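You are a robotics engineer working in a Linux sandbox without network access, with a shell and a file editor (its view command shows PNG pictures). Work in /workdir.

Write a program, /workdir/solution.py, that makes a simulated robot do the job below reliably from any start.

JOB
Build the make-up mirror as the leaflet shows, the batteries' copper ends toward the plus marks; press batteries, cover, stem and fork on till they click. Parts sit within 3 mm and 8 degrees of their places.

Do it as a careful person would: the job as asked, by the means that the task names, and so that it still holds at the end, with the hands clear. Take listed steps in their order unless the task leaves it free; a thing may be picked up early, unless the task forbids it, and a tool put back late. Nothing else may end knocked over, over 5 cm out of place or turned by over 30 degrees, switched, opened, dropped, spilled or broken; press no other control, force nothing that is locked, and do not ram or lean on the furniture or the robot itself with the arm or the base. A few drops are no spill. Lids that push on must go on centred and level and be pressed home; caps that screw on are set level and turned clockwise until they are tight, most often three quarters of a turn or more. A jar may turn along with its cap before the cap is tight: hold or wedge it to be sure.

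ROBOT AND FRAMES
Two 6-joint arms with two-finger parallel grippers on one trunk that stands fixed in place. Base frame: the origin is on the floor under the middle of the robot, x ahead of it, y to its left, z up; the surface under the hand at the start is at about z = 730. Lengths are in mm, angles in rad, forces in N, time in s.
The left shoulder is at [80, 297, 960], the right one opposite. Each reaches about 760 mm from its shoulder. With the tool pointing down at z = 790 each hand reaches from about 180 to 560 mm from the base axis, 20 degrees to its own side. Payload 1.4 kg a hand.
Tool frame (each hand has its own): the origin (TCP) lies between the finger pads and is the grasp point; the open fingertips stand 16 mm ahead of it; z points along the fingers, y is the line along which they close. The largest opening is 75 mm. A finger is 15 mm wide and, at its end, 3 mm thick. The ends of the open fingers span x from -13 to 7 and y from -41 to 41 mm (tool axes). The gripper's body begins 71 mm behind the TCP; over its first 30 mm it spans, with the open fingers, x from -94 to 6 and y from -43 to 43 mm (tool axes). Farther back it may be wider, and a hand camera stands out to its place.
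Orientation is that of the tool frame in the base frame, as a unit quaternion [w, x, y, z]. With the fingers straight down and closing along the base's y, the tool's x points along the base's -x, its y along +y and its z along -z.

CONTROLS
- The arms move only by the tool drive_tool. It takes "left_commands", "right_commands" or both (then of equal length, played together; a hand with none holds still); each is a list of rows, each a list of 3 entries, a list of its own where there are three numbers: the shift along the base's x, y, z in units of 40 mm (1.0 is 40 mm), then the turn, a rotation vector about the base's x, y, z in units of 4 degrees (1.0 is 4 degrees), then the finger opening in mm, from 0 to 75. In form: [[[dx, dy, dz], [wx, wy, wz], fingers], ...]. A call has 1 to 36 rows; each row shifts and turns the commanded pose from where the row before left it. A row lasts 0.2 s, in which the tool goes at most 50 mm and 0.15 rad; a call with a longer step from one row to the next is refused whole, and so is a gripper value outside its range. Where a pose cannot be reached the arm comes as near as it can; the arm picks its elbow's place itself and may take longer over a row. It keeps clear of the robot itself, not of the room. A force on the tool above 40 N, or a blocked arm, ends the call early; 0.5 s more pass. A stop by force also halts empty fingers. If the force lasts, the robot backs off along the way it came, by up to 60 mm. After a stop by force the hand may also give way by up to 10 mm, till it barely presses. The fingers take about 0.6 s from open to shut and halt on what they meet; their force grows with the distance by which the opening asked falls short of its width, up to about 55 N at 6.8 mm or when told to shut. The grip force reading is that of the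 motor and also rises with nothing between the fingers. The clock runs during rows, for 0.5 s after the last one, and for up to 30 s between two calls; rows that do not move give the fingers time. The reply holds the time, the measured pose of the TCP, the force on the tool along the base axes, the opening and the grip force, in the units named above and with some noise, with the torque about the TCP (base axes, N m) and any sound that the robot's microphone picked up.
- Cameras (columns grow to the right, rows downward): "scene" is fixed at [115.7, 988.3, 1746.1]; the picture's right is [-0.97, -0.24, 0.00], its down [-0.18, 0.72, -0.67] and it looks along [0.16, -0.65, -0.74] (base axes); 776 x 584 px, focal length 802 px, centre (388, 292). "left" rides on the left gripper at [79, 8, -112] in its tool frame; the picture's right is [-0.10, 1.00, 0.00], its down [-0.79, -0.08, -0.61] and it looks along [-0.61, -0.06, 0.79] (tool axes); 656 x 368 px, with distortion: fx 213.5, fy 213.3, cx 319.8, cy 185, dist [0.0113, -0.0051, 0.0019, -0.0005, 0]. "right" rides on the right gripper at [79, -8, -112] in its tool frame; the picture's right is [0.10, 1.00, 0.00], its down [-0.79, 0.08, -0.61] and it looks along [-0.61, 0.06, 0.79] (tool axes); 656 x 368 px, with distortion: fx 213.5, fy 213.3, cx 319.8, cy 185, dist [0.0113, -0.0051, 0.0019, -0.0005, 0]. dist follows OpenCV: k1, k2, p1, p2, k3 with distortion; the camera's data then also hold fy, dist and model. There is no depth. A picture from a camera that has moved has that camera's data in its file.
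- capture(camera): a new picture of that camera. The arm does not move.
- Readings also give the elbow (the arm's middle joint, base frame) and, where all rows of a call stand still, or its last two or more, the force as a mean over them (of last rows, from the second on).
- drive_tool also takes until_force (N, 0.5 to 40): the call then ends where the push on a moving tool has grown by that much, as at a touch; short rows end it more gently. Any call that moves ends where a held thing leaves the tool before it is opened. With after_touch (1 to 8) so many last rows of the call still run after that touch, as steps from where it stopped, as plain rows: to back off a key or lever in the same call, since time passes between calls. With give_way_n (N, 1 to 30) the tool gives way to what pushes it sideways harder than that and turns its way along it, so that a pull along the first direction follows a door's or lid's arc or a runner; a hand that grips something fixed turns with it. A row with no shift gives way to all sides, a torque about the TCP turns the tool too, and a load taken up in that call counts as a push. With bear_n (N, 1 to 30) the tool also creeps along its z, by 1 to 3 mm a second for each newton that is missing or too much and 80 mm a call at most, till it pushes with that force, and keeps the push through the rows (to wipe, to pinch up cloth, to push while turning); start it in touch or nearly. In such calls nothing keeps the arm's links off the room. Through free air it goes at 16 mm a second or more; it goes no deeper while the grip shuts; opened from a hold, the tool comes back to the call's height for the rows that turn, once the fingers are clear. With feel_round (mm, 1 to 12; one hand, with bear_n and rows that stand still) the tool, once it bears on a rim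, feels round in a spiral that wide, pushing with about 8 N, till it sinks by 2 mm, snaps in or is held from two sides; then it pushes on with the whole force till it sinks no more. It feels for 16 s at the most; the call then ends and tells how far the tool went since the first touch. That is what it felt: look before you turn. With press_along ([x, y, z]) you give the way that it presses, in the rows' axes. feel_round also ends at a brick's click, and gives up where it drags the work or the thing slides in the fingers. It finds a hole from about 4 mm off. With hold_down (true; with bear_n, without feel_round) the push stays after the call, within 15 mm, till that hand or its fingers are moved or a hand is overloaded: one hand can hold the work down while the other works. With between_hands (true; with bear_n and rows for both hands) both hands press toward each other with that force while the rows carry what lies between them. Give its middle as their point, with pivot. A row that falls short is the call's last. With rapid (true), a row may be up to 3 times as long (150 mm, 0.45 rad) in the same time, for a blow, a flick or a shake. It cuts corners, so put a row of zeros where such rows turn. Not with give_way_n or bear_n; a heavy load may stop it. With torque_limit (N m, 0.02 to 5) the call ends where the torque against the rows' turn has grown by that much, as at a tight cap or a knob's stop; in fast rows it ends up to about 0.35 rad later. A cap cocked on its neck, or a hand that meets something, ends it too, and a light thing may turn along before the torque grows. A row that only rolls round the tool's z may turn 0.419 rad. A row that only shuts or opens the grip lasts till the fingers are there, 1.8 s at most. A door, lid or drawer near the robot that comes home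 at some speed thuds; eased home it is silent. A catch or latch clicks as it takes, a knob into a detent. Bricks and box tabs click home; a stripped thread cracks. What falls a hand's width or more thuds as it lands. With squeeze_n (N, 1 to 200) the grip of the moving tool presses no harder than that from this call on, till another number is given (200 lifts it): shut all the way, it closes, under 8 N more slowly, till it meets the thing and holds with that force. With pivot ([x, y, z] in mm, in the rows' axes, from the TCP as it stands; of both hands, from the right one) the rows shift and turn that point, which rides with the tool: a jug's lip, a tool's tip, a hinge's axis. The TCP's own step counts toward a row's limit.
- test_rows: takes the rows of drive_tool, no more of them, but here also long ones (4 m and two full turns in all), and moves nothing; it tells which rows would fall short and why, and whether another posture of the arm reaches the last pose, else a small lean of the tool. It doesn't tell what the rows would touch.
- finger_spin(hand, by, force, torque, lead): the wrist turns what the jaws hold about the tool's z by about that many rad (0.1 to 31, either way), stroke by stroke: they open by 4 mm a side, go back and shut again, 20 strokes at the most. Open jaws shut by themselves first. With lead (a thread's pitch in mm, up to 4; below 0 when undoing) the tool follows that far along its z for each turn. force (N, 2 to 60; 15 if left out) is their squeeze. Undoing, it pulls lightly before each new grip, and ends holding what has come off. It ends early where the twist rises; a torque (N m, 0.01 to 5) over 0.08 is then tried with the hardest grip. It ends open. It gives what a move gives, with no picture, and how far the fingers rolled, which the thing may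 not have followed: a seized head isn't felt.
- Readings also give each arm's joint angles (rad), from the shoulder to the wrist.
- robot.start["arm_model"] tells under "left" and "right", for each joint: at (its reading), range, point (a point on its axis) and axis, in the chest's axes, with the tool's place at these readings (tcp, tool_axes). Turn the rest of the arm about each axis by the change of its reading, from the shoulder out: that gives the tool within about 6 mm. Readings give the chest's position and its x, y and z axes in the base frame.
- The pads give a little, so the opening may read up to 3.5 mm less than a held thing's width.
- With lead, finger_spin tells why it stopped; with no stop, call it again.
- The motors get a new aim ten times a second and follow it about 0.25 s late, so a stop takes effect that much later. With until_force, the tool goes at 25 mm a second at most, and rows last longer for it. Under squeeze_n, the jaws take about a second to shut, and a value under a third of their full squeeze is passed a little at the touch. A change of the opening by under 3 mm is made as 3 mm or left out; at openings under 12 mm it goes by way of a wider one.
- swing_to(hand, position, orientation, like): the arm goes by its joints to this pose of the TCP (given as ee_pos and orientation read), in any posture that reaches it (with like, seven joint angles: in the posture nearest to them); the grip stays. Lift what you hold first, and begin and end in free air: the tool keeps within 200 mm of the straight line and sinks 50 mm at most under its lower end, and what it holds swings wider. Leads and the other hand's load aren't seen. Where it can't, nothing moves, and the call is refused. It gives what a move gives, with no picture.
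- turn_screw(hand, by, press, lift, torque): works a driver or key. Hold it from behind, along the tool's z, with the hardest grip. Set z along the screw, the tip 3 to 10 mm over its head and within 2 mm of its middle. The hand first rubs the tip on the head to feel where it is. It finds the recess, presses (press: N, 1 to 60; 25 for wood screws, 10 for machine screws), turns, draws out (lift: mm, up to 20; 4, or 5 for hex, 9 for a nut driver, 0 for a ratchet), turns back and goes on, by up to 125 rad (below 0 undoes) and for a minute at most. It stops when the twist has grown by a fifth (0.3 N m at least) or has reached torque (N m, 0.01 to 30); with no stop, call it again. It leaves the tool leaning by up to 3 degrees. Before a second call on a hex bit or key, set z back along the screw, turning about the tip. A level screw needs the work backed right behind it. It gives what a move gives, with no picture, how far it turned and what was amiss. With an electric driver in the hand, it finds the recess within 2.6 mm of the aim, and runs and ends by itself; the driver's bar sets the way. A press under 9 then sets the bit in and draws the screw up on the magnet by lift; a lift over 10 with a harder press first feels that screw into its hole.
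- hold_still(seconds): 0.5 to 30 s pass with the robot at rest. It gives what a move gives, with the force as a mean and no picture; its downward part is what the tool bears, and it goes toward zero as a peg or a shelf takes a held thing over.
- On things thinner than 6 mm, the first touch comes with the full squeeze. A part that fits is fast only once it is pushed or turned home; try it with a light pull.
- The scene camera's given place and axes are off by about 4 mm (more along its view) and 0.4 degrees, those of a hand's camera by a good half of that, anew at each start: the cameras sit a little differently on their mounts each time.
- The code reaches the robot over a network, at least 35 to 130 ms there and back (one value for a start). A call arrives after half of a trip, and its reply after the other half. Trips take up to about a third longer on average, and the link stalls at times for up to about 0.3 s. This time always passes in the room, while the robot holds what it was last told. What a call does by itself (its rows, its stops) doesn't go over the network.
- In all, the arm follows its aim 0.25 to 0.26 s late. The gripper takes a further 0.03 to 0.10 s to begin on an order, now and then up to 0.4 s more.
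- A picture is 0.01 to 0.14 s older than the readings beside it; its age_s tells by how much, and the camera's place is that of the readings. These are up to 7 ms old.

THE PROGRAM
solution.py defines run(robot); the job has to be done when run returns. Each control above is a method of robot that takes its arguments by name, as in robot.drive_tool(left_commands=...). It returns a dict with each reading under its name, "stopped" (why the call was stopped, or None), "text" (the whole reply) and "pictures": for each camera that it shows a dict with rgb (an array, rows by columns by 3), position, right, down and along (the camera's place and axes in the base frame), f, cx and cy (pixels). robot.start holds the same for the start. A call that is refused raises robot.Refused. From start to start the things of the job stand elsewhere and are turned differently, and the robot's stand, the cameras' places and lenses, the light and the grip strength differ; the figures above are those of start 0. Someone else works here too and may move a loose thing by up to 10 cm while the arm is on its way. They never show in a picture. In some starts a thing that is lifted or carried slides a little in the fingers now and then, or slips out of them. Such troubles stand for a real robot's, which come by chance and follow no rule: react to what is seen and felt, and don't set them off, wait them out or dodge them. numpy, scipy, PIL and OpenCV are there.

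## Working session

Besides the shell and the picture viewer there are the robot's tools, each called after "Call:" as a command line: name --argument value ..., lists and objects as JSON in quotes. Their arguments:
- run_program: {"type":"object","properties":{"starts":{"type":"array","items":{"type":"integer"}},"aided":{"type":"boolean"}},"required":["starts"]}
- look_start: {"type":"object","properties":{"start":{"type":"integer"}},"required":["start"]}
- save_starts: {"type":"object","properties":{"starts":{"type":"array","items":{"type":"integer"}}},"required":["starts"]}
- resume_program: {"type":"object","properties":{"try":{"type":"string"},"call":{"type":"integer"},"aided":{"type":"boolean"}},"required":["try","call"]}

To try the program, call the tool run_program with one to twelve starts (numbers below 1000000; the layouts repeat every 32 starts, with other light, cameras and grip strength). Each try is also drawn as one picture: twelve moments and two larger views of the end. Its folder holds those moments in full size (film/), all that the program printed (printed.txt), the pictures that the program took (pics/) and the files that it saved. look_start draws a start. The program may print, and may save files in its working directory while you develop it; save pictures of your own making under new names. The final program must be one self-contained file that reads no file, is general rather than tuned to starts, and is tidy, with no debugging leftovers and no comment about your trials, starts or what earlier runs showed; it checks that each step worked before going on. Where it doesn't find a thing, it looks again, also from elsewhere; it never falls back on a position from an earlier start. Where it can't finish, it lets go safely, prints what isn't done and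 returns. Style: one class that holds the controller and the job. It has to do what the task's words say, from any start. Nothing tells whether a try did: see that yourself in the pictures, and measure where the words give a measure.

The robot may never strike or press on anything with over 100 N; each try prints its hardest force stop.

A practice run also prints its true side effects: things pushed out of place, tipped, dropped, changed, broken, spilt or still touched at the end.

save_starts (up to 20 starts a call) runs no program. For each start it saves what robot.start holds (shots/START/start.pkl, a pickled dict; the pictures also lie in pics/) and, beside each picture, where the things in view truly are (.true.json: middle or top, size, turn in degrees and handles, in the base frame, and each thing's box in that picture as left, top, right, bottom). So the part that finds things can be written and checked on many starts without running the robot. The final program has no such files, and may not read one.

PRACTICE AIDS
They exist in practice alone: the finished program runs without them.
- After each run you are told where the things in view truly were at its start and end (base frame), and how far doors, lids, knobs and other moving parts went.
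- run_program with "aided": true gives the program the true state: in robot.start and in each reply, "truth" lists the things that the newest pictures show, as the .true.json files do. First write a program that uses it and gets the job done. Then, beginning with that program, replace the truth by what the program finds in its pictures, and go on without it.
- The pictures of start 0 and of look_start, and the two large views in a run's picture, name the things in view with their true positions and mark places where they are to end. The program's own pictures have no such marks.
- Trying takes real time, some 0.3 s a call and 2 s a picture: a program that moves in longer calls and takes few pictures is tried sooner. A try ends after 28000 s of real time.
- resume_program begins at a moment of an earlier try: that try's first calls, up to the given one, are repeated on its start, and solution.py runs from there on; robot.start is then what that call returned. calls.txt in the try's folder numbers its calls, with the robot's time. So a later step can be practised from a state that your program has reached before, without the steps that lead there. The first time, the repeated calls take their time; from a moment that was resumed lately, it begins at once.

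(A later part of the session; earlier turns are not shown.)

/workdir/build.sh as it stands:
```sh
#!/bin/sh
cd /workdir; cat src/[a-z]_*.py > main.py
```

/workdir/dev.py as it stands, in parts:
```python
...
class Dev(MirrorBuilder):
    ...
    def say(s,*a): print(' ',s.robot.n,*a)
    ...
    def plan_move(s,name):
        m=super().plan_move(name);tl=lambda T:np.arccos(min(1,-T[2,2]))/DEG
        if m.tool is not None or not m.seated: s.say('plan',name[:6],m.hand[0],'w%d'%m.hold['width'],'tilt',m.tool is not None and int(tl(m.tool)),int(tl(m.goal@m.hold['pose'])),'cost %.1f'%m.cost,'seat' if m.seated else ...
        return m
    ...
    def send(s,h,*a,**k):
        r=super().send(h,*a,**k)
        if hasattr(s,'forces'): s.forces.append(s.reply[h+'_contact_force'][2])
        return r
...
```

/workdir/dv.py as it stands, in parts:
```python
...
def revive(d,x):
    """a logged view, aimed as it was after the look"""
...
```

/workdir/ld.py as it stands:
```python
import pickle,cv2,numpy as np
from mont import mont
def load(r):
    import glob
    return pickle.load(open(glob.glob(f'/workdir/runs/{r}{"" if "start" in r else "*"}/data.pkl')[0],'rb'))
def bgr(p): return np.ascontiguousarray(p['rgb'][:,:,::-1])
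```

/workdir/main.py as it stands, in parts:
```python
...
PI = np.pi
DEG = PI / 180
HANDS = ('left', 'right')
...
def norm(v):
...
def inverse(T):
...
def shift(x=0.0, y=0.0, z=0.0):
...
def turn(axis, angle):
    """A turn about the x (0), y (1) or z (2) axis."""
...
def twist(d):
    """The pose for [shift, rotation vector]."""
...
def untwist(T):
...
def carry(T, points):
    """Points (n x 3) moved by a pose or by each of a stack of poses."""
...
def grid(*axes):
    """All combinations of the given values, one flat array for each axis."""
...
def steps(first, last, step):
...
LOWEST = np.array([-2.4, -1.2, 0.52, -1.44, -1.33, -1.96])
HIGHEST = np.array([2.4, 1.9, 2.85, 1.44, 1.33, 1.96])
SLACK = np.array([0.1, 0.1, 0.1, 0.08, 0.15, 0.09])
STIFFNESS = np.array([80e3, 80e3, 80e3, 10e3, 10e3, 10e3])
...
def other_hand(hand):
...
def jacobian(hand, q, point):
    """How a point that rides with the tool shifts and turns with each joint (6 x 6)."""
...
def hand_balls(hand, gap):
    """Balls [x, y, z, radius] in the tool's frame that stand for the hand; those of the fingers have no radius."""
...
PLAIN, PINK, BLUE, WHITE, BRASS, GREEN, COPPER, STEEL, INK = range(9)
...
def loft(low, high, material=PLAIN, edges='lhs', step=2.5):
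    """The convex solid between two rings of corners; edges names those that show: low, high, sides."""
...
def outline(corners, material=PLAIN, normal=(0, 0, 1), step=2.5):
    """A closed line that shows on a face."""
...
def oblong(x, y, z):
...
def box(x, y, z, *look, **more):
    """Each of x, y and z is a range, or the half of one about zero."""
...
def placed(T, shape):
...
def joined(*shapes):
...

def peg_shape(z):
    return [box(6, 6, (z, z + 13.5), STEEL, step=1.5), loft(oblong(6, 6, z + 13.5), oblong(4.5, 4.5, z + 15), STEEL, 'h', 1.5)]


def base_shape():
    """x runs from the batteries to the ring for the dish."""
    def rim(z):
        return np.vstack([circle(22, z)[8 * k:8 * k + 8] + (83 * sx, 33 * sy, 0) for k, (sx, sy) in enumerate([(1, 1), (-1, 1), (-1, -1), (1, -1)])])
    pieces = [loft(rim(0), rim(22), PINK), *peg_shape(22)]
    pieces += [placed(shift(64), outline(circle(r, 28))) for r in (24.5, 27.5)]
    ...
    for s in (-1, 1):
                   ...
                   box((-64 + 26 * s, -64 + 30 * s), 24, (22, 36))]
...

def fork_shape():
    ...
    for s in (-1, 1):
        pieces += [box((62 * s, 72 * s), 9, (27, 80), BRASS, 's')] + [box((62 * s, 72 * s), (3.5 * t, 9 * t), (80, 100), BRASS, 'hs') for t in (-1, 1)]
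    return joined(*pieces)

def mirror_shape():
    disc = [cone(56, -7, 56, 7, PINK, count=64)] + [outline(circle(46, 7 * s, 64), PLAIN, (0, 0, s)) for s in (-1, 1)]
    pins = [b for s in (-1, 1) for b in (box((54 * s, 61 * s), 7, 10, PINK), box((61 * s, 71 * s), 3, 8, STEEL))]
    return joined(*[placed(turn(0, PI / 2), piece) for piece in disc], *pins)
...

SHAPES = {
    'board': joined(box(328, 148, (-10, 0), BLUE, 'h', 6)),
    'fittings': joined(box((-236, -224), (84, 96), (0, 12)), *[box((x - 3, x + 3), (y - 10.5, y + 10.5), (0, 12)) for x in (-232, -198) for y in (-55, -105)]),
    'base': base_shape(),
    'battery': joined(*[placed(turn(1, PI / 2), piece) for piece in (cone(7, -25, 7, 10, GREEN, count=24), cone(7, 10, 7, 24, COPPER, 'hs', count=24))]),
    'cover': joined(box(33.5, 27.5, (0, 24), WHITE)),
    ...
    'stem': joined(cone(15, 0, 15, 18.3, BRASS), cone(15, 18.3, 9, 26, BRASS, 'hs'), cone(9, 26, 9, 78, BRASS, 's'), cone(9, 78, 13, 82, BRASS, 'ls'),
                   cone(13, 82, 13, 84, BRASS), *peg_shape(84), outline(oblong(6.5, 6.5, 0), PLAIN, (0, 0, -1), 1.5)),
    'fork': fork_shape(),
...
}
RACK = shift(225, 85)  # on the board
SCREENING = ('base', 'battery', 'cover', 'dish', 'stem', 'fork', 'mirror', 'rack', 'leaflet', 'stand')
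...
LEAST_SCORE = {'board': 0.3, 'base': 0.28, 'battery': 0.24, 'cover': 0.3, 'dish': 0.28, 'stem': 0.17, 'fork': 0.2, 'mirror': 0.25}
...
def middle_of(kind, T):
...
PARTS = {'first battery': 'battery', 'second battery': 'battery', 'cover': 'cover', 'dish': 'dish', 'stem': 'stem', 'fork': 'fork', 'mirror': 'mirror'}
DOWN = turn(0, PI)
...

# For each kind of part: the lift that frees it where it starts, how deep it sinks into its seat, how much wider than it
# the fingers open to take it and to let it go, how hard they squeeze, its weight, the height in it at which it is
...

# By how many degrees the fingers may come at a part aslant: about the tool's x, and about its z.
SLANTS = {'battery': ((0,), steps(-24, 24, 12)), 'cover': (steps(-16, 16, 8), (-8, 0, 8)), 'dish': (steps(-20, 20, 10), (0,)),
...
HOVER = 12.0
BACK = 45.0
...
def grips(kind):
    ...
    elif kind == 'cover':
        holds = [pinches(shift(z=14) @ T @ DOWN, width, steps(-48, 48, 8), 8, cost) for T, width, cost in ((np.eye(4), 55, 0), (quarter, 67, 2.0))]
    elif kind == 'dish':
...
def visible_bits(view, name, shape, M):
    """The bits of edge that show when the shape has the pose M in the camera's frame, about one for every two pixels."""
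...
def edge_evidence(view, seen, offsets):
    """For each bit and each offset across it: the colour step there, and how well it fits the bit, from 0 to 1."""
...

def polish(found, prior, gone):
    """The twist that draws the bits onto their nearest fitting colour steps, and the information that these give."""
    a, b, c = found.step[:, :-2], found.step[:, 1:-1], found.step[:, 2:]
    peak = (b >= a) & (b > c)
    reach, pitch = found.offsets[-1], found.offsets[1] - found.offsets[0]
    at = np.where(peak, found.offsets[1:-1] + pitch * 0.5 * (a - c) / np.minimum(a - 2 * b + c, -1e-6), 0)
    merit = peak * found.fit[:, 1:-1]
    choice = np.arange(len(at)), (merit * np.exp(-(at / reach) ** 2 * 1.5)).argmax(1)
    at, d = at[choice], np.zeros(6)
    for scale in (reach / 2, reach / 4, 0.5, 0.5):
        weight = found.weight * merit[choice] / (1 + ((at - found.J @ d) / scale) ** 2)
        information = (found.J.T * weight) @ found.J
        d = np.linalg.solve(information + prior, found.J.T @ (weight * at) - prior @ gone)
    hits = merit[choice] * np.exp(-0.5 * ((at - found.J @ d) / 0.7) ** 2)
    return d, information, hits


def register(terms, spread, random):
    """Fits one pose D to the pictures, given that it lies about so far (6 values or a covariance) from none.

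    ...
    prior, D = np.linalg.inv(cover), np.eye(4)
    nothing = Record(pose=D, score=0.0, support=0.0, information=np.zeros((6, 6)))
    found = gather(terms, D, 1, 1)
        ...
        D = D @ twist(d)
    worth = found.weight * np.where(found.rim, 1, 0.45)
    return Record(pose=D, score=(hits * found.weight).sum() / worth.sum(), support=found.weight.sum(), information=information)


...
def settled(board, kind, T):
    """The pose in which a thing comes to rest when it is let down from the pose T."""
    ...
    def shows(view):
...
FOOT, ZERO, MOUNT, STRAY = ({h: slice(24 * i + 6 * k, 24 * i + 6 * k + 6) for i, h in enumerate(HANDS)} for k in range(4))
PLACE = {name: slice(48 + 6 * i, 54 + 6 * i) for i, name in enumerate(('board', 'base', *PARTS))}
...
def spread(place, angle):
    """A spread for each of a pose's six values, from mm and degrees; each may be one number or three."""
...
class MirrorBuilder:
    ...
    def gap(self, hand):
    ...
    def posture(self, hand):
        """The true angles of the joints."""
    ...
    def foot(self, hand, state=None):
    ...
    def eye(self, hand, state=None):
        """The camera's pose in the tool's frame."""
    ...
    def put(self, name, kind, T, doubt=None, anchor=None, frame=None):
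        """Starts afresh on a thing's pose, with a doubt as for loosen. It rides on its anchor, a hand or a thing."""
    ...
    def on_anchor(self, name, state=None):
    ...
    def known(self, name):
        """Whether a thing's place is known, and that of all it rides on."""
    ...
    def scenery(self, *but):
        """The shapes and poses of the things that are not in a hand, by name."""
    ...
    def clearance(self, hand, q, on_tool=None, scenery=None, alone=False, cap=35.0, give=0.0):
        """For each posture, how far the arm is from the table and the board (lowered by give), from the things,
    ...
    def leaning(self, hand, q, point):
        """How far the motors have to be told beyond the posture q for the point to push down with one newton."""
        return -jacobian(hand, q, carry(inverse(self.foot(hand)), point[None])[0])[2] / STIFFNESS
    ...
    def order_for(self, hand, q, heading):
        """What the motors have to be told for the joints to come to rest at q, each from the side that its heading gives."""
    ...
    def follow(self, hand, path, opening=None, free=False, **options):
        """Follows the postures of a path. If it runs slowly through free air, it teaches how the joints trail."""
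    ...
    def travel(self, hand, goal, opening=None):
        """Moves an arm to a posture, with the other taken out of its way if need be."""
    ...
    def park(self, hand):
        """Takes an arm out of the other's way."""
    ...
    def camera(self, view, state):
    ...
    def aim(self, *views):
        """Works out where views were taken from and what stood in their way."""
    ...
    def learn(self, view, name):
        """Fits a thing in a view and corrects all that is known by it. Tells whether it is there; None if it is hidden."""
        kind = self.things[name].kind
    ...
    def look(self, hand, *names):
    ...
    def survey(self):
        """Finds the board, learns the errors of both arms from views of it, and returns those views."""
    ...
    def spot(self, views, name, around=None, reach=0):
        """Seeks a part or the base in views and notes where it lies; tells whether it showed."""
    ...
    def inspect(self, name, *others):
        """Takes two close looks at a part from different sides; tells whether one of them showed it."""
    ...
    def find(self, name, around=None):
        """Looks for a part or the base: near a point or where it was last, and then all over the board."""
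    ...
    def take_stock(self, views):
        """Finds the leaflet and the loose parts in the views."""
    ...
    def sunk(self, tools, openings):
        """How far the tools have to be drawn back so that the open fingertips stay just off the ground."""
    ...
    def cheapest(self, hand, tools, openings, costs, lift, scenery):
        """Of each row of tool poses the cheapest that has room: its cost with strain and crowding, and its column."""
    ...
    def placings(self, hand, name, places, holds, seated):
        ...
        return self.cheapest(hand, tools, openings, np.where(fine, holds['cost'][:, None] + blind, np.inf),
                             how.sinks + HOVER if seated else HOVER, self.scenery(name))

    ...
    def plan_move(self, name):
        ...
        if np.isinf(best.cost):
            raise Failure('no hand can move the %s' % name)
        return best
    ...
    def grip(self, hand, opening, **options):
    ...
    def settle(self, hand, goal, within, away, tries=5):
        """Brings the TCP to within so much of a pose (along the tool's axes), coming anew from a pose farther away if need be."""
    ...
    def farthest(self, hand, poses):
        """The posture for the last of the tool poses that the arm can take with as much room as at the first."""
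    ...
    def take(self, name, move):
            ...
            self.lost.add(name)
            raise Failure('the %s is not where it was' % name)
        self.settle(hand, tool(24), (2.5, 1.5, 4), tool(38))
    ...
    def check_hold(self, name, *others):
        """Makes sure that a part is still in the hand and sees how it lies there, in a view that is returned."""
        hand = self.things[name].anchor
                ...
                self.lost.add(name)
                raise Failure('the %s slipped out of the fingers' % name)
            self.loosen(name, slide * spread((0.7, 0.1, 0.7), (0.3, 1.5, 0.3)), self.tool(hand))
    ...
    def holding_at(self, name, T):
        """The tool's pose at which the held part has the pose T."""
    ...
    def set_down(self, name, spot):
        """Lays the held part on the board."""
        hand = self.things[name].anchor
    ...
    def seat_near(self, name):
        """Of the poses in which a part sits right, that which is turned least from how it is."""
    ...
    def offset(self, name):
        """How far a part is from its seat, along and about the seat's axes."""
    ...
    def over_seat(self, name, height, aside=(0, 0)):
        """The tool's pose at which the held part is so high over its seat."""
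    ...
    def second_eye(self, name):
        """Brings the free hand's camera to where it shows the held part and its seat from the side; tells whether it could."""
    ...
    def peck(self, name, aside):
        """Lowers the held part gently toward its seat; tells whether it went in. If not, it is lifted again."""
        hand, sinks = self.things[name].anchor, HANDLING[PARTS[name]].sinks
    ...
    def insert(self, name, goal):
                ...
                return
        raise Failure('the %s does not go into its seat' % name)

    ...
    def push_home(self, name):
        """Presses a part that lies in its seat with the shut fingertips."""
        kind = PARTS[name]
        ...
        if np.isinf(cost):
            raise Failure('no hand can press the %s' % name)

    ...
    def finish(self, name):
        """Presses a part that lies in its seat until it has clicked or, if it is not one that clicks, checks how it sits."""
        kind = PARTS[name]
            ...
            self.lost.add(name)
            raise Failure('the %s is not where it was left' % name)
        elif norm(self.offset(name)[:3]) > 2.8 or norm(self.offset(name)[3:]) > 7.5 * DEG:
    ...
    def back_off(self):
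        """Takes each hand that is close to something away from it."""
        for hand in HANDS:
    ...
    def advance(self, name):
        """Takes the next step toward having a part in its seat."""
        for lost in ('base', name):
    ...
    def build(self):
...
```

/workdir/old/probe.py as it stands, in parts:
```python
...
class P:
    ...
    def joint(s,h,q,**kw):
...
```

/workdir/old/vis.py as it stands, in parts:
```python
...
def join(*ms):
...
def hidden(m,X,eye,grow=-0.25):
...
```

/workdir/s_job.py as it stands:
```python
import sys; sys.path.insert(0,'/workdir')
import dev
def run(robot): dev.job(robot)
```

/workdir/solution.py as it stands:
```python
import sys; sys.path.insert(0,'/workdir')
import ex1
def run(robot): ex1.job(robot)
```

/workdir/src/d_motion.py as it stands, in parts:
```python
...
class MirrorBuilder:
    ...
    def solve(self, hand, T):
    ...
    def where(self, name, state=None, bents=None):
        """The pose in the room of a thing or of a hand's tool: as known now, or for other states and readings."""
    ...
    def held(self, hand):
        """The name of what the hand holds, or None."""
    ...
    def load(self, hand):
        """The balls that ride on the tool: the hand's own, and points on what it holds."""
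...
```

```bash
cd /workdir && python - <<'E'
def sub(p,*pairs):
    s=open(p).read()
    for a,b in zip(pairs[::2],pairs[1::2]):
        assert s.count(a)==1,(p,a,s.count(a));s=s.replace(a,b)
    open(p,'w').write(s)
open('ed.py','w').write('''def sub(p,*pairs):
    p='/workdir/src/'+p+'.py' if '.' not in p else p;s=open(p).read()
    for a,b in zip(pairs[::2],pairs[1::2]):
        assert s.count(a)==1,(p,a,s.count(a));s=s.replace(a,b)
    open(p,'w').write(s)
def span(p,a,b,new):
    """replaces from a up to (not with) b; b None = to the end"""
    p='/workdir/src/'+p+'.py' if '.' not in p else p;s=open(p).read();assert s.count(a)==1,(a,s.count(a));i=s.index(a);j=len(s) if b is None else s.index(b,i+1)
    open(p,'w').write(s[:i]+new+s[j:])
''')
from ed import *
sub('b_shapes','''        pieces += [box((62 * s, 72 * s), 9, (27, 80), BRASS, 's')] + [box((62 * s, 72 * s), (3.5 * t, 9 * t), (80, 100), BRASS, 'hs') for t in (-1, 1)]
''','''        pieces.append(box((62 * s, 72 * s), 9, (27, 78), BRASS, 's'))
        pieces += [placed(shift(67 * s, y), piece) for y in (-6.25, 6.25) for piece in peg_shape(5, 2.75, 78, 100, BRASS)]
''','box((61 * s, 71 * s), 3, 8, STEEL)','box((61 * s, 71.5 * s), 3, 9.5, STEEL)',
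'*peg_shape(22)','*peg_shape(6, 6, 22, 37)','*peg_shape(84), outline(oblong(6.5, 6.5, 0), PLAIN, (0, 0, -1), 1.5)),','*STEM_ENDS),',
"SHAPES = {\n","STEM_ENDS = [*peg_shape(6, 6, 84, 99), outline(oblong(6.5, 6.5, 0), PLAIN, (0, 0, -1), 1.5)]\nSHAPES = {\n",
"RACK = shift(225, 85)","STEM_SQUARES = joined(Record(solids=SHAPES['stem'].solids, bits=joined(*STEM_ENDS).bits))\nRACK = shift(225, 85)",
"shift(z=14) @ T @ DOWN","shift(z=16) @ T @ DOWN")
span('b_shapes','def peg_shape','def base_shape','''def peg_shape(x, y, low, high, material=STEEL):
    return [box(x, y, (low, high - 1.5), material, 'hs', 1.5), loft(oblong(x, y, high - 1.5), oblong(x - 1.4, y - 1.4, high), material, 'h', 1.5)]


''')
span('b_shapes','# For each kind of part: the lift','# By how many degrees','''# For each kind of part: the lift that frees it where it starts; the heights over its seat at which it meets the rim and
# below which the seat has caught it; how much wider than it the fingers open to take it and to let it go; how hard they
# squeeze; its weight; the height in it at which it is pressed, if it clicks; how hard it may be pressed while it is held.
HANDLING = {kind: Record(**dict(zip(('frees', 'rim', 'caught', 'take', 'leave', 'squeeze', 'weight', 'top', 'bears'), values))) for kind, values in {
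    'battery': (8, 10, 6.8, 18, 7, 45, 0.25, 7, 33),
    'cover': (8, 14, 9.5, 20, 14, 25, 0.3, 24, 23),
    'dish': (8, 6, 3.3, 18, 14, 15, 0.3, None, 0),
    'stem': (8, 15, 9.5, 24, 16, 200, 1.0, 99, 23),
    'fork': (8, 15, 9.5, 22, 16, 200, 0.9, 27, 0),
    'mirror': (24, 22, 14, 22, 18, 50, 1.4, None, 0)}.items()}
PRESSES = (3, 8, 13, 18, 23, 28, 33)

''')
sub('f_plan','how.sinks','how.rim')
span('c_vision','def polish','def register','''def polish(found, prior, gone):
    """The twist that draws the bits onto their nearest fitting colour steps, and the information that these give.
    Blur makes a whole outline look a little too wide or too narrow, which is fitted as a seventh value."""
    a, b, c = found.step[:, :-2], found.step[:, 1:-1], found.step[:, 2:]
    peak = (b >= a) & (b > c)
    reach, pitch = found.offsets[-1], found.offsets[1] - found.offsets[0]
    at = np.where(peak, found.offsets[1:-1] + pitch * 0.5 * (a - c) / np.minimum(a - 2 * b + c, -1e-6), 0)
    merit = peak * found.fit[:, 1:-1]
    choice = np.arange(len(at)), (merit * np.exp(-(at / reach) ** 2 * 1.5)).argmax(1)
    at, d, J, prior = at[choice], np.zeros(7), np.c_[found.J, found.rim], np.pad(prior, (0, 1))
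    for scale in (reach / 2, reach / 4, 0.5, 0.5):
        weight = found.weight * merit[choice] / (1 + ((at - J @ d) / scale) ** 2)
        information = (J.T * weight) @ J + np.diag([0] * 6 + [0.3 ** -2])
        d = np.linalg.solve(information + prior, J.T @ (weight * at) - prior[:, :6] @ gone)
    hits = merit[choice] * np.exp(-0.5 * ((at - J @ d) / 0.7) ** 2)
    return d[:6], (information - np.outer(information[6], information[6]) / information[6, 6])[:6, :6], hits


''')
sub('c_vision',"""The result's score is the mean fit of the outline, from 0 to 1, and its support the count of bits that were seen.\"\"\"""",
"""The result's score is the mean fit of the outline, from 0 to 1, its support the count of bits that were seen,
    and its merit the evidence for it less what its unlikeliness costs.\"\"\"""",
"score=0.0, support=0.0,","score=0.0, support=0.0, merit=-99.0,",
"""    worth = found.weight * np.where(found.rim, 1, 0.45)
    return Record(pose=D, score=(hits * found.weight).sum() / worth.sum(), support=found.weight.sum(), information=information)
""","""    evidence, support = hits @ found.weight, found.weight.sum()
    return Record(pose=D, score=evidence / (found.weight @ np.where(found.rim, 1, 0.45)), support=support, information=information,
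                  merit=evidence * min(1, 60 / support) - 0.5 * untwist(D) @ prior @ untwist(D))


def stem_roll(view, M):
    """How far the square ends show the stem to be turned about its axis from the pose M, and how much that betters their fit."""
    rolls, merits = steps(-45, 42, 3) * DEG, []
    for roll in rolls:
        seen, merit = visible_bits(view, 'stem', STEM_SQUARES, M @ turn(2, roll)), 0.0
        for sign in (1, -1) if len(seen.local) else ():
            merit += sign * edge_evidence(view, seen, steps(-1, 1, 0.5))[1].mean(1) @ np.minimum(seen.length, 4)
            seen.across = seen.across[:, ::-1] * (1, -1)
        merits.append(merit)
    return rolls[np.argmax(merits)], max(merits) - merits[np.argmin(np.abs(rolls))]
""")
E
./build.sh; cat > t33.py <<'E'
from dv import *
import time
for r,hi in (('027_start35',100),('027_start33',85),('026_start33',200),('024_start34',150)):
    d=load(r);o=[]
    for x in d['views']:
        if 'stem' in x.get('names',()) and x['call']<hi:
            v=revive(d,x);T=v.after['stem'][1];t=time.time();a,g=stem_roll(v,inverse(v.camera)@T)
            tr=[t for t in x['truth'] or [] if 'stem' in t['name'] and t.get('tilt',0)<10]
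            o.append('%d%s %.0f(%.1f)'%(x['call'],x['hand'][0],a/DEG,g)+(' true %.0f'%((tr[0]['yaw']-np.arctan2(T[1,0],T[0,0])/DEG+45)%90-45) if tr else ''))
    print(r,' | '.join(o),time.time()-t)
E
python t33.py
```

```text
  File "<stdin>", line 69
    ""","""    evidence, support = hits @ found.weight, found.weight.sum()
        ^^^^^^^^^^^^^^^^^^^^^^^^^^^^^^^^^^^^^^^^^^^^^^^^^^^^^^^^^^^^^^^^^^
SyntaxError: invalid syntax. Perhaps you forgot a comma?
Traceback (most recent call last):
  File "/workdir/t33.py", line 7, in <module>
    v=revive(d,x);T=v.after['stem'][1];t=time.time();a,g=stem_roll(v,inverse(v.camera)@T)
                                                         ^^^^^^^^^
NameError: name 'stem_roll' is not defined
```

```bash
cd /workdir && cat > ed <<'E'
#!/usr/bin/env python
"""stdin: '@@ file', then '<<<<' old '====' new '>>>>' or '[[[[ from ... upto' new ']]]]' (upto END = to the end)"""
import sys,re,os
out={}
for m in re.finditer(r'^@@ (\S+)$|^<<<<\n(.*?)\n====\n(.*?)\n?>>>>$|^\[\[\[\[ ([^\n]*?) \.\.\. ([^\n]*)\n(.*?)^\]\]\]\]$',sys.stdin.read(),re.S|re.M):
    if m[1]: p='/workdir/src/'+m[1]+'.py' if '.' not in m[1] else '/workdir/'+m[1];out.setdefault(p,open(p).read());continue
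    s=out[p];a=m[2] or m[4]
    if s.count(a)!=1: print('SKIPPED',s.count(a),a[:80]);continue
    if m[2]: out[p]=s.replace(a,m[3])
    else:
        i=s.rfind('\n',0,s.index(a))+1;j=len(s) if m[5]=='END' else s.rfind('\n',0,s.index(m[5],s.index(a)+1))+1;out[p]=s[:i]+m[6]+s[j:]
for p,s in out.items(): open(p,'w').write(s)
os.system('/workdir/build.sh')
E
chmod +x ed
./ed <<'E'
@@ b_shapes
<<<<
        pieces += [box((62 * s, 72 * s), 9, (27, 80), BRASS, 's')] + [box((62 * s, 72 * s), (3.5 * t, 9 * t), (80, 100), BRASS, 'hs') for t in (-1, 1)]
====
        pieces.append(box((62 * s, 72 * s), 9, (27, 78), BRASS, 's'))
        pieces += [placed(shift(67 * s, y), piece) for y in (-6.25, 6.25) for piece in peg_shape(5, 2.75, 78, 100, BRASS)]
>>>>
<<<<
*peg_shape(22)
====
*peg_shape(6, 6, 22, 37)
>>>>
<<<<
*peg_shape(84), outline(oblong(6.5, 6.5, 0), PLAIN, (0, 0, -1), 1.5)),
====
*STEM_ENDS),
>>>>
<<<<
box((61 * s, 71 * s), 3, 8, STEEL)
====
box((61 * s, 71.5 * s), 3, 9.5, STEEL)
>>>>
<<<<
SHAPES = {
====
STEM_ENDS = [*peg_shape(6, 6, 84, 99), outline(oblong(6.5, 6.5, 0), PLAIN, (0, 0, -1), 1.5)]
SHAPES = {
>>>>
<<<<
RACK = shift(225, 85)
====
STEM_SQUARES = joined(Record(solids=SHAPES['stem'].solids, bits=joined(*STEM_ENDS).bits))
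RACK = shift(225, 85)
>>>>
<<<<
shift(z=14) @ T @ DOWN
====
shift(z=16) @ T @ DOWN
>>>>
[[[[ def peg_shape ... def base_shape
def peg_shape(x, y, low, high, material=STEEL):
    return [box(x, y, (low, high - 1.5), material, 'hs', 1.5), loft(oblong(x, y, high - 1.5), oblong(x - 1.4, y - 1.4, high), material, 'h', 1.5)]


]]]]
[[[[ # For each kind of part: the lift ... # By how many degrees
# For each kind of part: the lift that frees it where it starts; the heights over its seat at which it meets the rim and
# below which the seat has caught it; how much wider than it the fingers open to take it and to let it go; how hard they
# squeeze; its weight; the height in it at which it is pressed, if it clicks; how hard it may be pressed while it is held.
HANDLING = {kind: Record(**dict(zip(('frees', 'rim', 'caught', 'take', 'leave', 'squeeze', 'weight', 'top', 'bears'), values))) for kind, values in {
    'battery': (8, 10, 6.8, 18, 7, 45, 0.25, 7, 33),
    'cover': (8, 14, 9.5, 20, 14, 25, 0.3, 24, 23),
    'dish': (8, 6, 3.3, 18, 14, 15, 0.3, None, 0),
    'stem': (8, 15, 9.5, 24, 16, 200, 1.0, 99, 23),
    'fork': (8, 15, 9.5, 22, 16, 200, 0.9, 27, 0),
    'mirror': (24, 22, 14, 22, 18, 50, 1.4, None, 0)}.items()}
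PRESSES = (3, 8, 13, 18, 23, 28, 33)

]]]]
@@ f_plan
<<<<
how.sinks
====
how.rim
>>>>
@@ c_vision
[[[[ def polish ... def register
def polish(found, prior, gone):
    """The twist that draws the bits onto their nearest fitting colour steps, and the information that these give.
    Blur makes a whole outline look a little too wide or too narrow, which is fitted as a seventh value."""
    a, b, c = found.step[:, :-2], found.step[:, 1:-1], found.step[:, 2:]
    peak = (b >= a) & (b > c)
    reach, pitch = found.offsets[-1], found.offsets[1] - found.offsets[0]
    at = np.where(peak, found.offsets[1:-1] + pitch * 0.5 * (a - c) / np.minimum(a - 2 * b + c, -1e-6), 0)
    merit = peak * found.fit[:, 1:-1]
    choice = np.arange(len(at)), (merit * np.exp(-(at / reach) ** 2 * 1.5)).argmax(1)
    at, d, J, prior = at[choice], np.zeros(7), np.c_[found.J, found.rim], np.pad(prior, (0, 1))
    for scale in (reach / 2, reach / 4, 0.5, 0.5):
        weight = found.weight * merit[choice] / (1 + ((at - J @ d) / scale) ** 2)
        information = (J.T * weight) @ J + np.diag([0] * 6 + [0.3 ** -2])
        d = np.linalg.solve(information + prior, J.T @ (weight * at) - prior[:, :6] @ gone)
    hits = merit[choice] * np.exp(-0.5 * ((at - J @ d) / 0.7) ** 2)
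    return d[:6], (information - np.outer(information[6], information[6]) / information[6, 6])[:6, :6], hits


]]]]
<<<<
from 0 to 1, and its support the count of bits that were seen."""
====
from 0 to 1, its support the count of bits that were seen,
    and its merit the evidence for it less what its unlikeliness costs."""
>>>>
<<<<
score=0.0, support=0.0,
====
score=0.0, support=0.0, merit=-99.0,
>>>>
[[[[ worth = found.weight * np.where ... # ------
    evidence, support = hits @ found.weight, found.weight.sum()
    return Record(pose=D, score=evidence / (found.weight @ np.where(found.rim, 1, 0.45)), support=support, information=information,
                  merit=evidence * min(1, 60 / support) - 0.5 * untwist(D) @ prior @ untwist(D))


def stem_roll(view, M):
    """How far the square ends show the stem to be turned about its axis from the pose M, and how much that betters their fit."""
    rolls, merits = steps(-45, 42, 3) * DEG, []
    for roll in rolls:
        seen, merit = visible_bits(view, 'stem', STEM_SQUARES, M @ turn(2, roll)), 0.0
        for sign in (1, -1) if len(seen.local) else ():
            merit += sign * edge_evidence(view, seen, steps(-1, 1, 0.5))[1].mean(1) @ np.minimum(seen.length, 4)
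            seen.across = seen.across[:, ::-1] * (1, -1)
        merits.append(merit)
    return rolls[np.argmax(merits)], max(merits) - merits[np.argmin(np.abs(rolls))]


]]]]
E
python t33.py
```

```text
027_start35 39r -30(8.2) | 41r -30(6.4) | 45r -27(16.1) | 47r -30(13.6) | 52r 36(5.2) | 55l -45(30.6) | 67l -45(45.5) | 71l -39(56.6) | 73l -39(59.6) true -40 | 75l -39(57.5) true -40 | 77r -33(5.5) true -40 | 93l -39(58.8) true -40 | 94r -33(3.2) true -40 0.03862571716308594
027_start33 39l -3(1.6) | 49l -3(2.4) | 53l -3(1.8) | 55l -3(2.5) true -3 | 57l -3(2.0) true -3 | 59r -3(5.4) true -3 | 72l -3(2.6) true -2 | 73r -3(7.9) true -2 | 83l -3(2.2) true -2 | 84r -3(7.8) true -2 0.03894996643066406
026_start33 185l -3(0.1) | 187l -3(1.4) | 191l -3(1.7) | 193l -3(1.6) true -3 | 195l -3(1.8) true -3 | 197r 0(0.0) true -2 0.036344051361083984
024_start34 128l 6(3.2) | 130l 6(2.5) | 134l 0(0.0) | 137l 3(1.0) true 2 | 139l 3(0.4) true 2 | 141r 3(0.1) true 2 | 147l 0(0.0) true 2 | 148r 0(0.0) true 1 0.03531384468078613
```

```bash
cd /workdir && ./ed <<'E'
@@ c_vision
<<<<
steps(-45, 42, 3) * DEG, []
====
steps(-44, 44, 2) * DEG, []
>>>>
@@ d_motion
[[[[ def loosen(self ... def where(self
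    def looseness(self, name, doubt, frame=None):
        """The covariance of a thing's moving by about so much along and about the axes of a frame, or the room's at its middle."""
        T = self.where(name)
        frame = shift(*middle_of(self.things[name].kind, T)) if frame is None else frame
        root = untwist(inverse(T) @ frame @ twist(np.diag(doubt) * 1e-3) @ inverse(frame) @ T).T * 1e3
        return root @ root.T

    def loosen(self, name, doubt, frame=None):
        self.doubt[PLACE[name], PLACE[name]] += self.looseness(name, doubt, frame)

    def reckon_turned(self, name, R):
        """Takes a thing to be turned by R in its own frame from how it was known."""
        at, axes = PLACE[name], np.kron(np.eye(2), R[:3, :3])
        self.things[name].home = self.things[name].home @ R
        self.state[at], self.doubt[at] = self.state[at] @ axes, axes.T @ self.doubt[at]
        self.doubt[:, at] = self.doubt[:, at] @ axes

]]]]
<<<<
with a doubt as for loosen.
====
with a doubt as for looseness.
>>>>
<<<<
class Failure(Exception):
====
# How far a part may slide in the fingers, in the tool's axes, and how far a thing may be shoved and still be followed.
SLIDE = spread((4, 0.3, 4), (1, 10, 1))
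SHOVE = spread((7, 7, 2), (4, 4, 10))


class Failure(Exception):
>>>>
[[[[ def leaning(self ... def trailing
    def lever(self, hand, q, point):
        """How a point of the room that rides with the tool shifts and turns with each joint."""
        return jacobian(hand, q, carry(inverse(self.foot(hand)), point[None])[0])

    def leaning(self, hand, q, point):
        """How far the motors have to be told beyond the posture q for the point to push down with one newton."""
        return -self.lever(hand, q, point)[2] / STIFFNESS

]]]]
<<<<
    def reach(self
====
    def trim(self, hand, goal, frame, within):
        """Corrects the tool's pose until the origin of a frame in the room, carried along from the goal, is within so much
        along its axes. A joint that moves at all jumps, so only those are moved that are worth their scatter."""
        for _ in range(4):
            q, now = self.posture(hand), self.tool(hand) @ inverse(goal) @ frame
            error = untwist(inverse(now) @ frame) / spread(within, 2)
            if norm(error[:3]) < 1:
                break
            J = np.kron(np.eye(2), frame[:3, :3].T) @ self.lever(hand, q, now[:3, 3]) / spread(within, 2)[:, None]
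            costs = norm(NUDGES @ J.T - error) ** 2 + (NUDGES != 0) @ (norm(J.T) * TRAIL_NOISE) ** 2
            self.follow(hand, [q + 1.15 * NUDGES[np.argmin(costs)]])

    def reach(self
>>>>
<<<<
TRAIL_NOISE = np.array([0.22, 0.22, 0.26, 0.22, 0.16, 0.17]) * DEG
====
TRAIL_NOISE = np.array([0.2, 0.24, 0.3, 0.28, 0.16, 0.18]) * DEG
NUDGES = np.transpose(grid(*[np.array([0, -0.4, 0.4, -0.75, 0.75, -1.2, 1.2]) * DEG] * 6))
>>>>
<<<<
        self.lost, self.stuck, self.done = set(), set(), set()
        self.hold, self.failed_holds, self.heard_click = None, [], False
====
        self.lost, self.done = set(), set()
        self.hold, self.taken_at, self.failed_holds = None, None, []
        self.heard_click, self.finishing_tries = False, 0
>>>>
@@ e_look
[[[[ def learn(self ... def absorb
    def learn(self, view, name):
        """Fits a thing in a view and corrects all that is known by it. Tells whether it is there; None if it is hidden."""
        kind, anchor = self.things[name].kind, self.things[name].anchor
        states = self.state + np.vstack([np.zeros(len(self.state)), 1e-4 * np.eye(len(self.state))])
        M = inverse(self.camera(view, states)) @ self.where(name, states, view.bents)
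        H = untwist(inverse(M[0]) @ M[1:]).T / 1e-4
        cover = H @ self.doubt @ H.T + np.diag((spread(0.2, 0.25) if name in PARTS else spread((0.1, 0.1, 0.2), 0.03)) ** 2)
        terms = [(view, name, SHAPES[kind], M[0], np.eye(4))]
        fit, upset = register(terms, cover, self.random), 0
        if fit.support < 25:
            return None
        if fit.score < 1.35 * LEAST_SCORE[kind]:
            wider = register(terms, 4 * cover, self.random)
            fit = wider if wider.merit > fit.merit + 2 else fit
        if name in self.things.keys() - self.done - {'board'}:
            moved = self.looseness(name, SLIDE, self.tool(anchor)) if anchor in HANDS else self.looseness(name, SHOVE)
            moved = self.looseness(name, SHOVE * (1, 1, 0, 0, 0, 1)) if name == 'base' else moved
            wider = register(terms, cover + moved, self.random)
            fit, upset = (wider, moved) if wider.merit > fit.merit + 3 else (fit, 0)
        view.scores[name] = fit.score, fit.support, np.any(upset)
        if fit.score < LEAST_SCORE[kind]:
            return False
        cover += upset
        self.doubt[PLACE[name], PLACE[name]] += upset
        gain = self.doubt @ H.T @ np.linalg.inv(cover)
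        self.state += gain @ untwist(fit.pose)
        self.doubt -= gain @ (cover - np.linalg.inv(np.linalg.inv(cover) + 0.5 * fit.information)) @ gain.T
        if name == 'stem' and name not in self.done:
            roll, evidence = stem_roll(view, M[0] @ fit.pose)
            self.reckon_turned(name, turn(2, roll * (evidence > 1 + 4 * abs(roll))))
        self.aim(view)
        return True

]]]]
<<<<
 + ([self.seat_near(name)] if name in self.stuck else [])
====
 + ([self.where(name)] if name in self.things else [])
>>>>
@@ g_hand
[[[[ def settle(self ... def farthest
]]]]
[[[[ def take(self ... def holding_at
    def take(self, name, move):
        """Picks a part up as planned and checks that the fingers have it. If it lies otherwise than planned for, it is left."""
        hand, kind = move.hand, PARTS[name]
        how, in_part = HANDLING[kind], inverse(self.where(name)) @ move.tool

        def tool(back=0.0):
            T = self.where(name) @ in_part
            return T @ shift(z=-back - self.sunk(T, np.array(move.opening)))

        self.opening[hand] = move.opening
        self.failed_holds.append(move)
        self.travel(hand, self.farthest(hand, tool(steps(BACK, BACK + 20, 10))), move.opening)
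        self.loosen(name, spread((1, 1, 0.2), (0.3, 0.3, 1)))
        for _ in range(2):
            if self.look(hand, name).shows[name] is False:
                self.failed_holds.pop()
                raise self.lose(name, 'is not where it was')
            if norm(untwist(inverse(move.tool) @ tool()) / spread(9, 11)) > 1:
                self.failed_holds.pop()
                return
            if norm((tool(24) - self.tool(hand))[:3, 3]) > 7:
                self.glide(hand, tool(24))
        self.trim(hand, tool(24), tool(8), (3, np.clip((move.opening - move.hold['width']) / 5, 1.3, 2.2), 5))
        self.glide(hand, tool(), free=False)
        off = untwist(inverse(self.tool(hand)) @ self.where(name) @ move.hold['pose']) * (1, 0, 1, 0, 1, 0)
        self.grip(hand, 0, squeeze_n=how.squeeze)
        self.hold, self.taken_at = move.hold.copy(), self.tool(hand)
        if not max(self.hold['width'] - 4.5, 0.8) < self.gap(hand) < self.hold['width'] + 2.5:
            self.grip(hand, move.opening)
            raise self.lose(name, 'was missed by the fingers')
        self.put(name, kind, self.tool(hand) @ twist(off) @ inverse(self.hold['pose']), spread((1, 0.4, 1), (1.5, 2.5, 1.5)), hand, self.tool(hand))
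        self.trail[hand][-1], self.trail_doubt[hand][-1], self.trail_doubt[hand][:, -1] = how.weight, 0, 0
        self.trail_doubt[hand][-1, -1] = (0.4 * how.weight) ** 2
        self.withdraw(hand, shift(z=how.frees + steps(0, 20, 5)) @ self.tool(hand))
        self.look_at_held(name)

    def withdraw(self, hand, poses):
        self.glide(hand, self.tool(hand, self.farthest(hand, poses)), 7.0, free=False)

    def lose(self, name, why):
        """Notes that a thing has to be looked for, and returns the failure that says why."""
        self.lost.add(name)
        return Failure('the %s %s' % (name, why))

    def check_grip(self, name):
        if self.gap(self.things[name].anchor) < max(self.hold['width'] - 6, 0.8):
            self.put(name, PARTS[name], settled(self.where('board'), PARTS[name], self.where(name)), spread(9, 9), 'board')
            raise self.lose(name, 'slipped out of the fingers')

    def look_at_held(self, name, *others):
        """Makes sure that a part is still in the hand and sees how it lies there, in a view that is returned."""
        hand = self.things[name].anchor
        self.check_grip(name)
        self.loosen(name, 0.12 * SLIDE, self.tool(hand))
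        return self.look(hand, *others, name)

    def let_go(self, name, anchor, doubt):
        hand, kind = self.things[name].anchor, PARTS[name]
        T = self.where(name)
        self.grip(hand, min(self.gap(hand) + HANDLING[kind].leave + 1, 75))
        self.put(name, kind, T, doubt, anchor)
        self.withdraw(hand, self.tool(hand) @ shift(z=-steps(25, BACK, 10)))

]]]]
[[[[ def set_down(self ... # ------
    def set_down(self, name, spot):
        """Lays the held part on the board."""
        hand, over = self.things[name].anchor, max(HOVER, HANDLING[PARTS[name]].frees + 4)
        self.travel(hand, self.farthest(hand, self.holding_at(name, shift(z=over + steps(0, 20, 10)) @ spot)))
        self.look_at_held(name)
        self.glide(hand, self.holding_at(name, shift(z=over) @ spot))
        self.glide(hand, self.holding_at(name, shift(z=-3) @ spot), 3.0, free=False)
        self.let_go(name, 'board', spread((2, 2, 1), 3))
        if not self.look(hand, name).shows[name]:
            self.lost.add(name)

]]]]
[[[[ def peck(self ... END
    def jiggle(self, name, force):
        """Bears on the held part lightly, with half that force circling sideways, so that it slips down the bevels of its seat."""
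        hand = self.things[name].anchor
        q, around = self.posture(hand), self.random.uniform(0, 2 * PI) + np.arange(10) * PI / 4
        J = self.lever(hand, q, self.where(name)[:3, 3])[:3]
        torques = np.c_[np.r_[np.cos(around), 0] / 2, np.r_[np.sin(around), 0] / 2, -np.ones(11)] @ J
        self.send(hand, [self.order_for(hand, q, np.tanh(9 * t / (norm(J.T) + 20))) + force * t / STIFFNESS for t in torques])

    def peck(self, name, aside):
        """Lowers the held part gently toward its seat; tells whether it went in. If not, it is lifted again."""
        hand, how = self.things[name].anchor, HANDLING[PARTS[name]]
        self.glide(hand, self.over_seat(name, how.rim + 6, aside), 4.0)
        self.trim(hand, self.over_seat(name, how.rim + 6, aside), shift(z=how.rim) @ self.seat_near(name), (1.2, 1.2, 5))
        self.glide(hand, self.over_seat(name, how.caught - 3, aside), 4.0, free=False)
        for force, below in ((2.5, how.rim + 5), (3, how.rim + 1), (5, how.rim - 2.5)):
            if how.caught < self.offset(name)[2] < below and norm(self.offset(name)[:2]) < 4:
                self.jiggle(name, force)
        if self.offset(name)[2] < how.caught and norm(self.offset(name)[:2]) < 4:
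            self.glide(hand, self.over_seat(name, -3), 4.0, free=False)
            if self.offset(name)[2] > 5.5:
                self.jiggle(name, 4)
            if self.offset(name)[2] < 7:
                return True
        self.glide(hand, self.over_seat(name, how.rim + HOVER), free=False)
        return False

    def insert(self, name, goal):
        """Brings the held part into its seat, as far as it goes without force; tells whether it went in."""
        hand, how = self.things[name].anchor, HANDLING[PARTS[name]]
        support, watched = self.support(name), False
        self.travel(hand, self.farthest(hand, self.holding_at(name, shift(z=how.rim + HOVER + steps(0, 20, 10)) @ goal)))
        for attempt in range(6):
            self.loosen('base', spread((0.4, 0.4, 0), (0, 0, 0.2)))
            views = [self.look_at_held(name, *support)]
            if attempt == 0:
                self.glide(hand, self.over_seat(name, how.rim + HOVER))
                views.append(self.look(hand, *support, name))
            unsure = attempt > 0 or name in ('stem', 'fork', 'mirror') or not (views[-1].shows['base'] and views[-1].shows[name])
            if unsure and (not watched or attempt == 3):
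                watched = self.second_eye(name) or watched
            if watched:
                views.append(self.look(other_hand(hand), *support, name))
            if not any(view.shows['base'] for view in views):
                raise self.lose('base', 'is not where it was')
            if self.peck(name, self.random.normal(size=2) * 0.3 * attempt):
                return True
        return False

    def press(self, hand, point, most):
        """Presses down at a point, harder step by step, until it clicks, the point slips or the force is the most allowed.
        The arm is so soft that it has to be told to go far beyond the point."""
        local = carry(inverse(self.tool(hand)), point[None])
        goals = self.order[hand] + np.outer([f for f in PRESSES if f <= most], self.leaning(hand, self.posture(hand), point))
        stand = {'stand': self.scenery()['stand']}
        for goal in goals:
            room = self.clearance(hand, goal[None] + self.state[ZERO[hand]], hand_balls(hand, 0), stand, give=500)[0]
            if self.heard_click or room < -10 or (goal < LOWEST - SLACK).any() or (goal > HIGHEST + SLACK).any():
                break
            if not self.send(hand, [goal], rest=2) or norm(carry(self.tool(hand), local)[0, :2] - point[:2]) > 6:
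                break
        self.send(hand, [self.order_for(hand, self.posture(hand), 0)])

    def push_home(self, name):
        """Presses a part that lies in its seat with the shut fingertips."""
        def over(height, tool):
            return shift(*self.where(name)[:3, 3]) @ shift(z=HANDLING[PARTS[name]].top + height) @ tool

        way, lean, spin = grid(steps(0, 330, 30), steps(0, 50, 5), steps(0, 345, 15))
        tools = turn(2, way * DEG) @ turn(1, lean * DEG) @ turn(2, spin * DEG) @ DOWN @ shift(-2, 0, -16)
        options = []
        for hand in HANDS:
            costs = 0.02 * lean + self.random.uniform(0, 1, len(lean)) * (self.finishing_tries - 1)
            costs, j = self.cheapest(hand, over(7, tools)[None], np.zeros((1, len(tools))), costs[None], HOVER, self.scenery())
            options.append((costs[0], hand, tools[j[0]]))
        cost, hand, tool = min(options, key=lambda option: option[0])
        if np.isinf(cost):
            raise Failure('no hand can press the %s' % name)
        self.travel(hand, self.farthest(hand, over(HOVER + steps(0, 20, 10), tool)), 0)
        if self.clearance(hand, self.solve(hand, over(steps(-60, 0, 20), tool)), scenery={}, give=500).min() < 10:
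            self.park(other_hand(hand))
        self.look(hand, *self.support(name), name)
        self.glide(hand, over(7, tool))
        self.trim(hand, over(7, tool), over(7, np.eye(4)), (1.5, 1.5, 5))
        self.glide(hand, over(-3, tool), 3.0, free=False)
        self.press(hand, carry(self.tool(hand), np.array([[2, 0, 16]]))[0], PRESSES[-1])
        self.glide(hand, over(HOVER, tool), free=False)
        self.withdraw(hand, self.tool(hand) @ shift(z=-steps(10, 30, 10)))

    def seat(self, name, goal):
        """Puts the held part into its seat and presses on it as hard as the hold bears. If it won't go in, it is put back."""
        hand, how = self.things[name].anchor, HANDLING[PARTS[name]]
        self.heard_click, self.finishing_tries = False, 0
        if not self.insert(name, goal):
            self.put_back(name)
            raise Failure('the %s does not go into its seat' % name)
        self.press(hand, self.where(name)[:3, 3], how.bears)
        self.let_go(name, self.seat_of[name][0], spread(1, 1.5))
        self.look(hand, *self.support(name), name)

    def put_back(self, name):
        self.set_down(name, self.taken_at @ self.on_anchor(name))

    def sits_right(self, name):
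        return norm(self.offset(name)[:3]) < 2.8 and norm(self.offset(name)[3:]) < 7.5 * DEG

    def finish(self, name):
        """Presses a part that lies in its seat until it has clicked or, if it is not one that clicks, checks how it sits."""
        kind = PARTS[name]
        self.finishing_tries += 1
        if HANDLING[kind].top:
            if not self.heard_click:
                self.push_home(name)
            if self.heard_click:
                self.put(name, kind, self.seat_near(name), spread(0.4, 0.7), self.seat_of[name][0], self.seat_near(name))
                return self.done.add(name)
        if not self.inspect(name, *self.support(name)):
            raise self.lose(name, 'is not where it was left')
        if HANDLING[kind].top or not self.sits_right(name):
            raise Failure('the %s is not home' % name)
        self.done.add(name)
]]]]
@@ h_job
[[[[ def back_off ... END
    def back_off(self):
        """Takes each hand that is close to something away from it."""
        for hand in HANDS:
            if self.clearance(hand, self.posture(hand)[None], alone=True)[0] < 12:
                away, T = steps(0, BACK, 15), self.tool(hand)
                with suppress(Failure):
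                    self.withdraw(hand, shift(z=away) @ T if self.held(hand) else T @ shift(z=-away))

    def advance(self, name):
        """Takes the next step toward having a part in its seat."""
        in_hand = name in map(self.held, HANDS)
        if in_hand:
            self.check_grip(name)
        for lost in ('base', name):
            if lost in self.lost:
                return self.find(lost)
        if self.things[name].anchor == self.seat_of[name][0] and self.finishing_tries < 3:
            return self.finish(name)
        move = self.plan_move(name)
        if np.isinf(move.cost):
            if in_hand:
                self.put_back(name)
            raise self.lose(name, 'cannot be moved by either hand')
        if not in_hand:
            self.take(name, move)
        elif move.seated:
            self.seat(name, move.goal)
        else:
            self.set_down(name, move.goal)

    def install(self, name):
        """Gets a part into its seat, trying anew after each trouble."""
        self.failed_holds, troubles = [], []
        for _ in range(40):
            try:
                self.advance(name)
            except Failure as trouble:
                troubles.append(str(trouble))
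                self.back_off()
            if name in self.done:
                return
            if len(troubles) > 7:
                break
        raise Failure('; '.join(dict.fromkeys(troubles)))

    def build(self):
        try:
            self.take_stock(self.survey())
            for name in PARTS:
                self.install(name)
        except (Failure, self.robot.Refused) as trouble:
            print('Giving up: %s.' % trouble)
        for hand in HANDS:
            with suppress(Failure, self.robot.Refused):
                if self.held(hand):
                    self.put_back(self.held(hand))
                self.park(hand)
        if PARTS.keys() - self.done:
            print('Not fitted: %s.' % ', '.join(name for name in PARTS if name not in self.done))
]]]]
@@ f_plan
<<<<
        if np.isinf(best.cost):
            raise Failure('no hand can move the %s' % name)

====
>>>>
@@ dev.py
[[[[ def install(s,name) ... def spot(s
    def install(s,name):
        if name in s.done: return
        super().install(name);s.say(name,'DONE',s.off(name) if name in('dish','mirror') else '','t=%.0f'%s.reply['time_s'])
    def plan_move(s,name):
        m=super().plan_move(name);tl=lambda T:np.arccos(min(1,-T[2,2]))/DEG
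        if np.isfinite(m.cost) and (m.tool is not None or not m.seated): s.say('plan',name[:6],m.hand[0],'w%d'%m.hold['width'],'tilt',m.tool is not None and int(tl(m.tool)),int(tl(m.goal@m.hold['pose'])),'cost %.1f'%m.cost,'seat' if m.seated else 'spot')
        return m
    def peck(s,name,aside):
        s.trace=[]
        try: r=super().peck(name,aside)
        finally: t=s.trace;s.trace=None
        s.say('peck',r,*t[1:None if r else -1]);return r
    def note(s,h,tag):
        if getattr(s,'trace',None) is not None: s.trace.append(tag+'(%.1f %.1f %.1f)'%tuple(s.off(s.held(h))[:3]))
    def glide(s,h,*a,**k): super().glide(h,*a,**k);s.note(h,'')
    def trim(s,h,*a):
        n=s.robot.n;super().trim(h,*a);s.note(h,'t%d'%(s.robot.n-n))
    def jiggle(s,name,f): super().jiggle(name,f);s.note(s.things[name].anchor,'j')
    def press(s,h,point,most):
        s.forces=[];s.pt=point,carry(inverse(s.tool(h)),point[None]);super().press(h,point,most)
        if most: s.say('press',s.heard_click,len(s.forces)-1,*s.forces[-2:-1])
        del s.forces
    def send(s,h,*a,**k):
        if time.time()-s.t0>LIMIT: raise KeyError('dev time limit')
        r=super().send(h,*a,**k)
        if hasattr(s,'forces'): s.forces.append('%dN'%s.reply[h+'_contact_force'][2]+str(carry(s.tool(h),s.pt[1])[0]-s.pt[0]))
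        return r
    def learn(s,v,name):
        T=s.where(name);r=super().learn(v,name)
        if r and v.scores[name][2]: s.say('upset',name,untwist(inverse(T)@s.where(name))/spread(1,1),'%.2f'%v.scores[name][0])
        return r
]]]]
<<<<
KNOWN=(
====
LIMIT=1300
KNOWN=(
>>>>
<<<<
for k,(a,b) in v.scores.items()
====
for k,(a,b,*_) in v.scores.items()
>>>>
E
tail -5 src/f_plan.py; grep -n "sinks\|stuck\|check_hold\|settle(" main.py; cp s_job.py solution.py; python -c "import dev"
```

```text
            if best.cost > DETOUR + 1.2 and kind in RESTS and any(len(s.holds) for s in starts):
                best = min(best, self.best_detour(name, starts), key=lambda m: m.cost)
            if best.cost < 6:
                break
        return best
```

```bash
cd /workdir && ./ed <<'E'
@@ g_hand
[[[[ def sits_right ... def finish
    def sits_within(self, name, aside, height, degrees):
        off = self.offset(name)
        return norm(off[:2]) < aside and abs(off[2]) < height and norm(off[3:]) < degrees * DEG

]]]]
<<<<
not self.sits_right(name)
====
not self.sits_within(name, 2.5, 2.8, 7.5)
>>>>
@@ h_job
<<<<
        if self.things[name].anchor == self.seat_of[name][0] and self.finishing_tries < 3:
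====
        if not in_hand and (self.heard_click or self.finishing_tries < 3 and self.sits_within(name, 4, 8, 12)):
>>>>
<<<<
        self.failed_holds, troubles = [], []
====
        self.failed_holds, self.heard_click, self.finishing_tries, troubles = [], False, 0, []
>>>>
E
```

```text
(no output)
```

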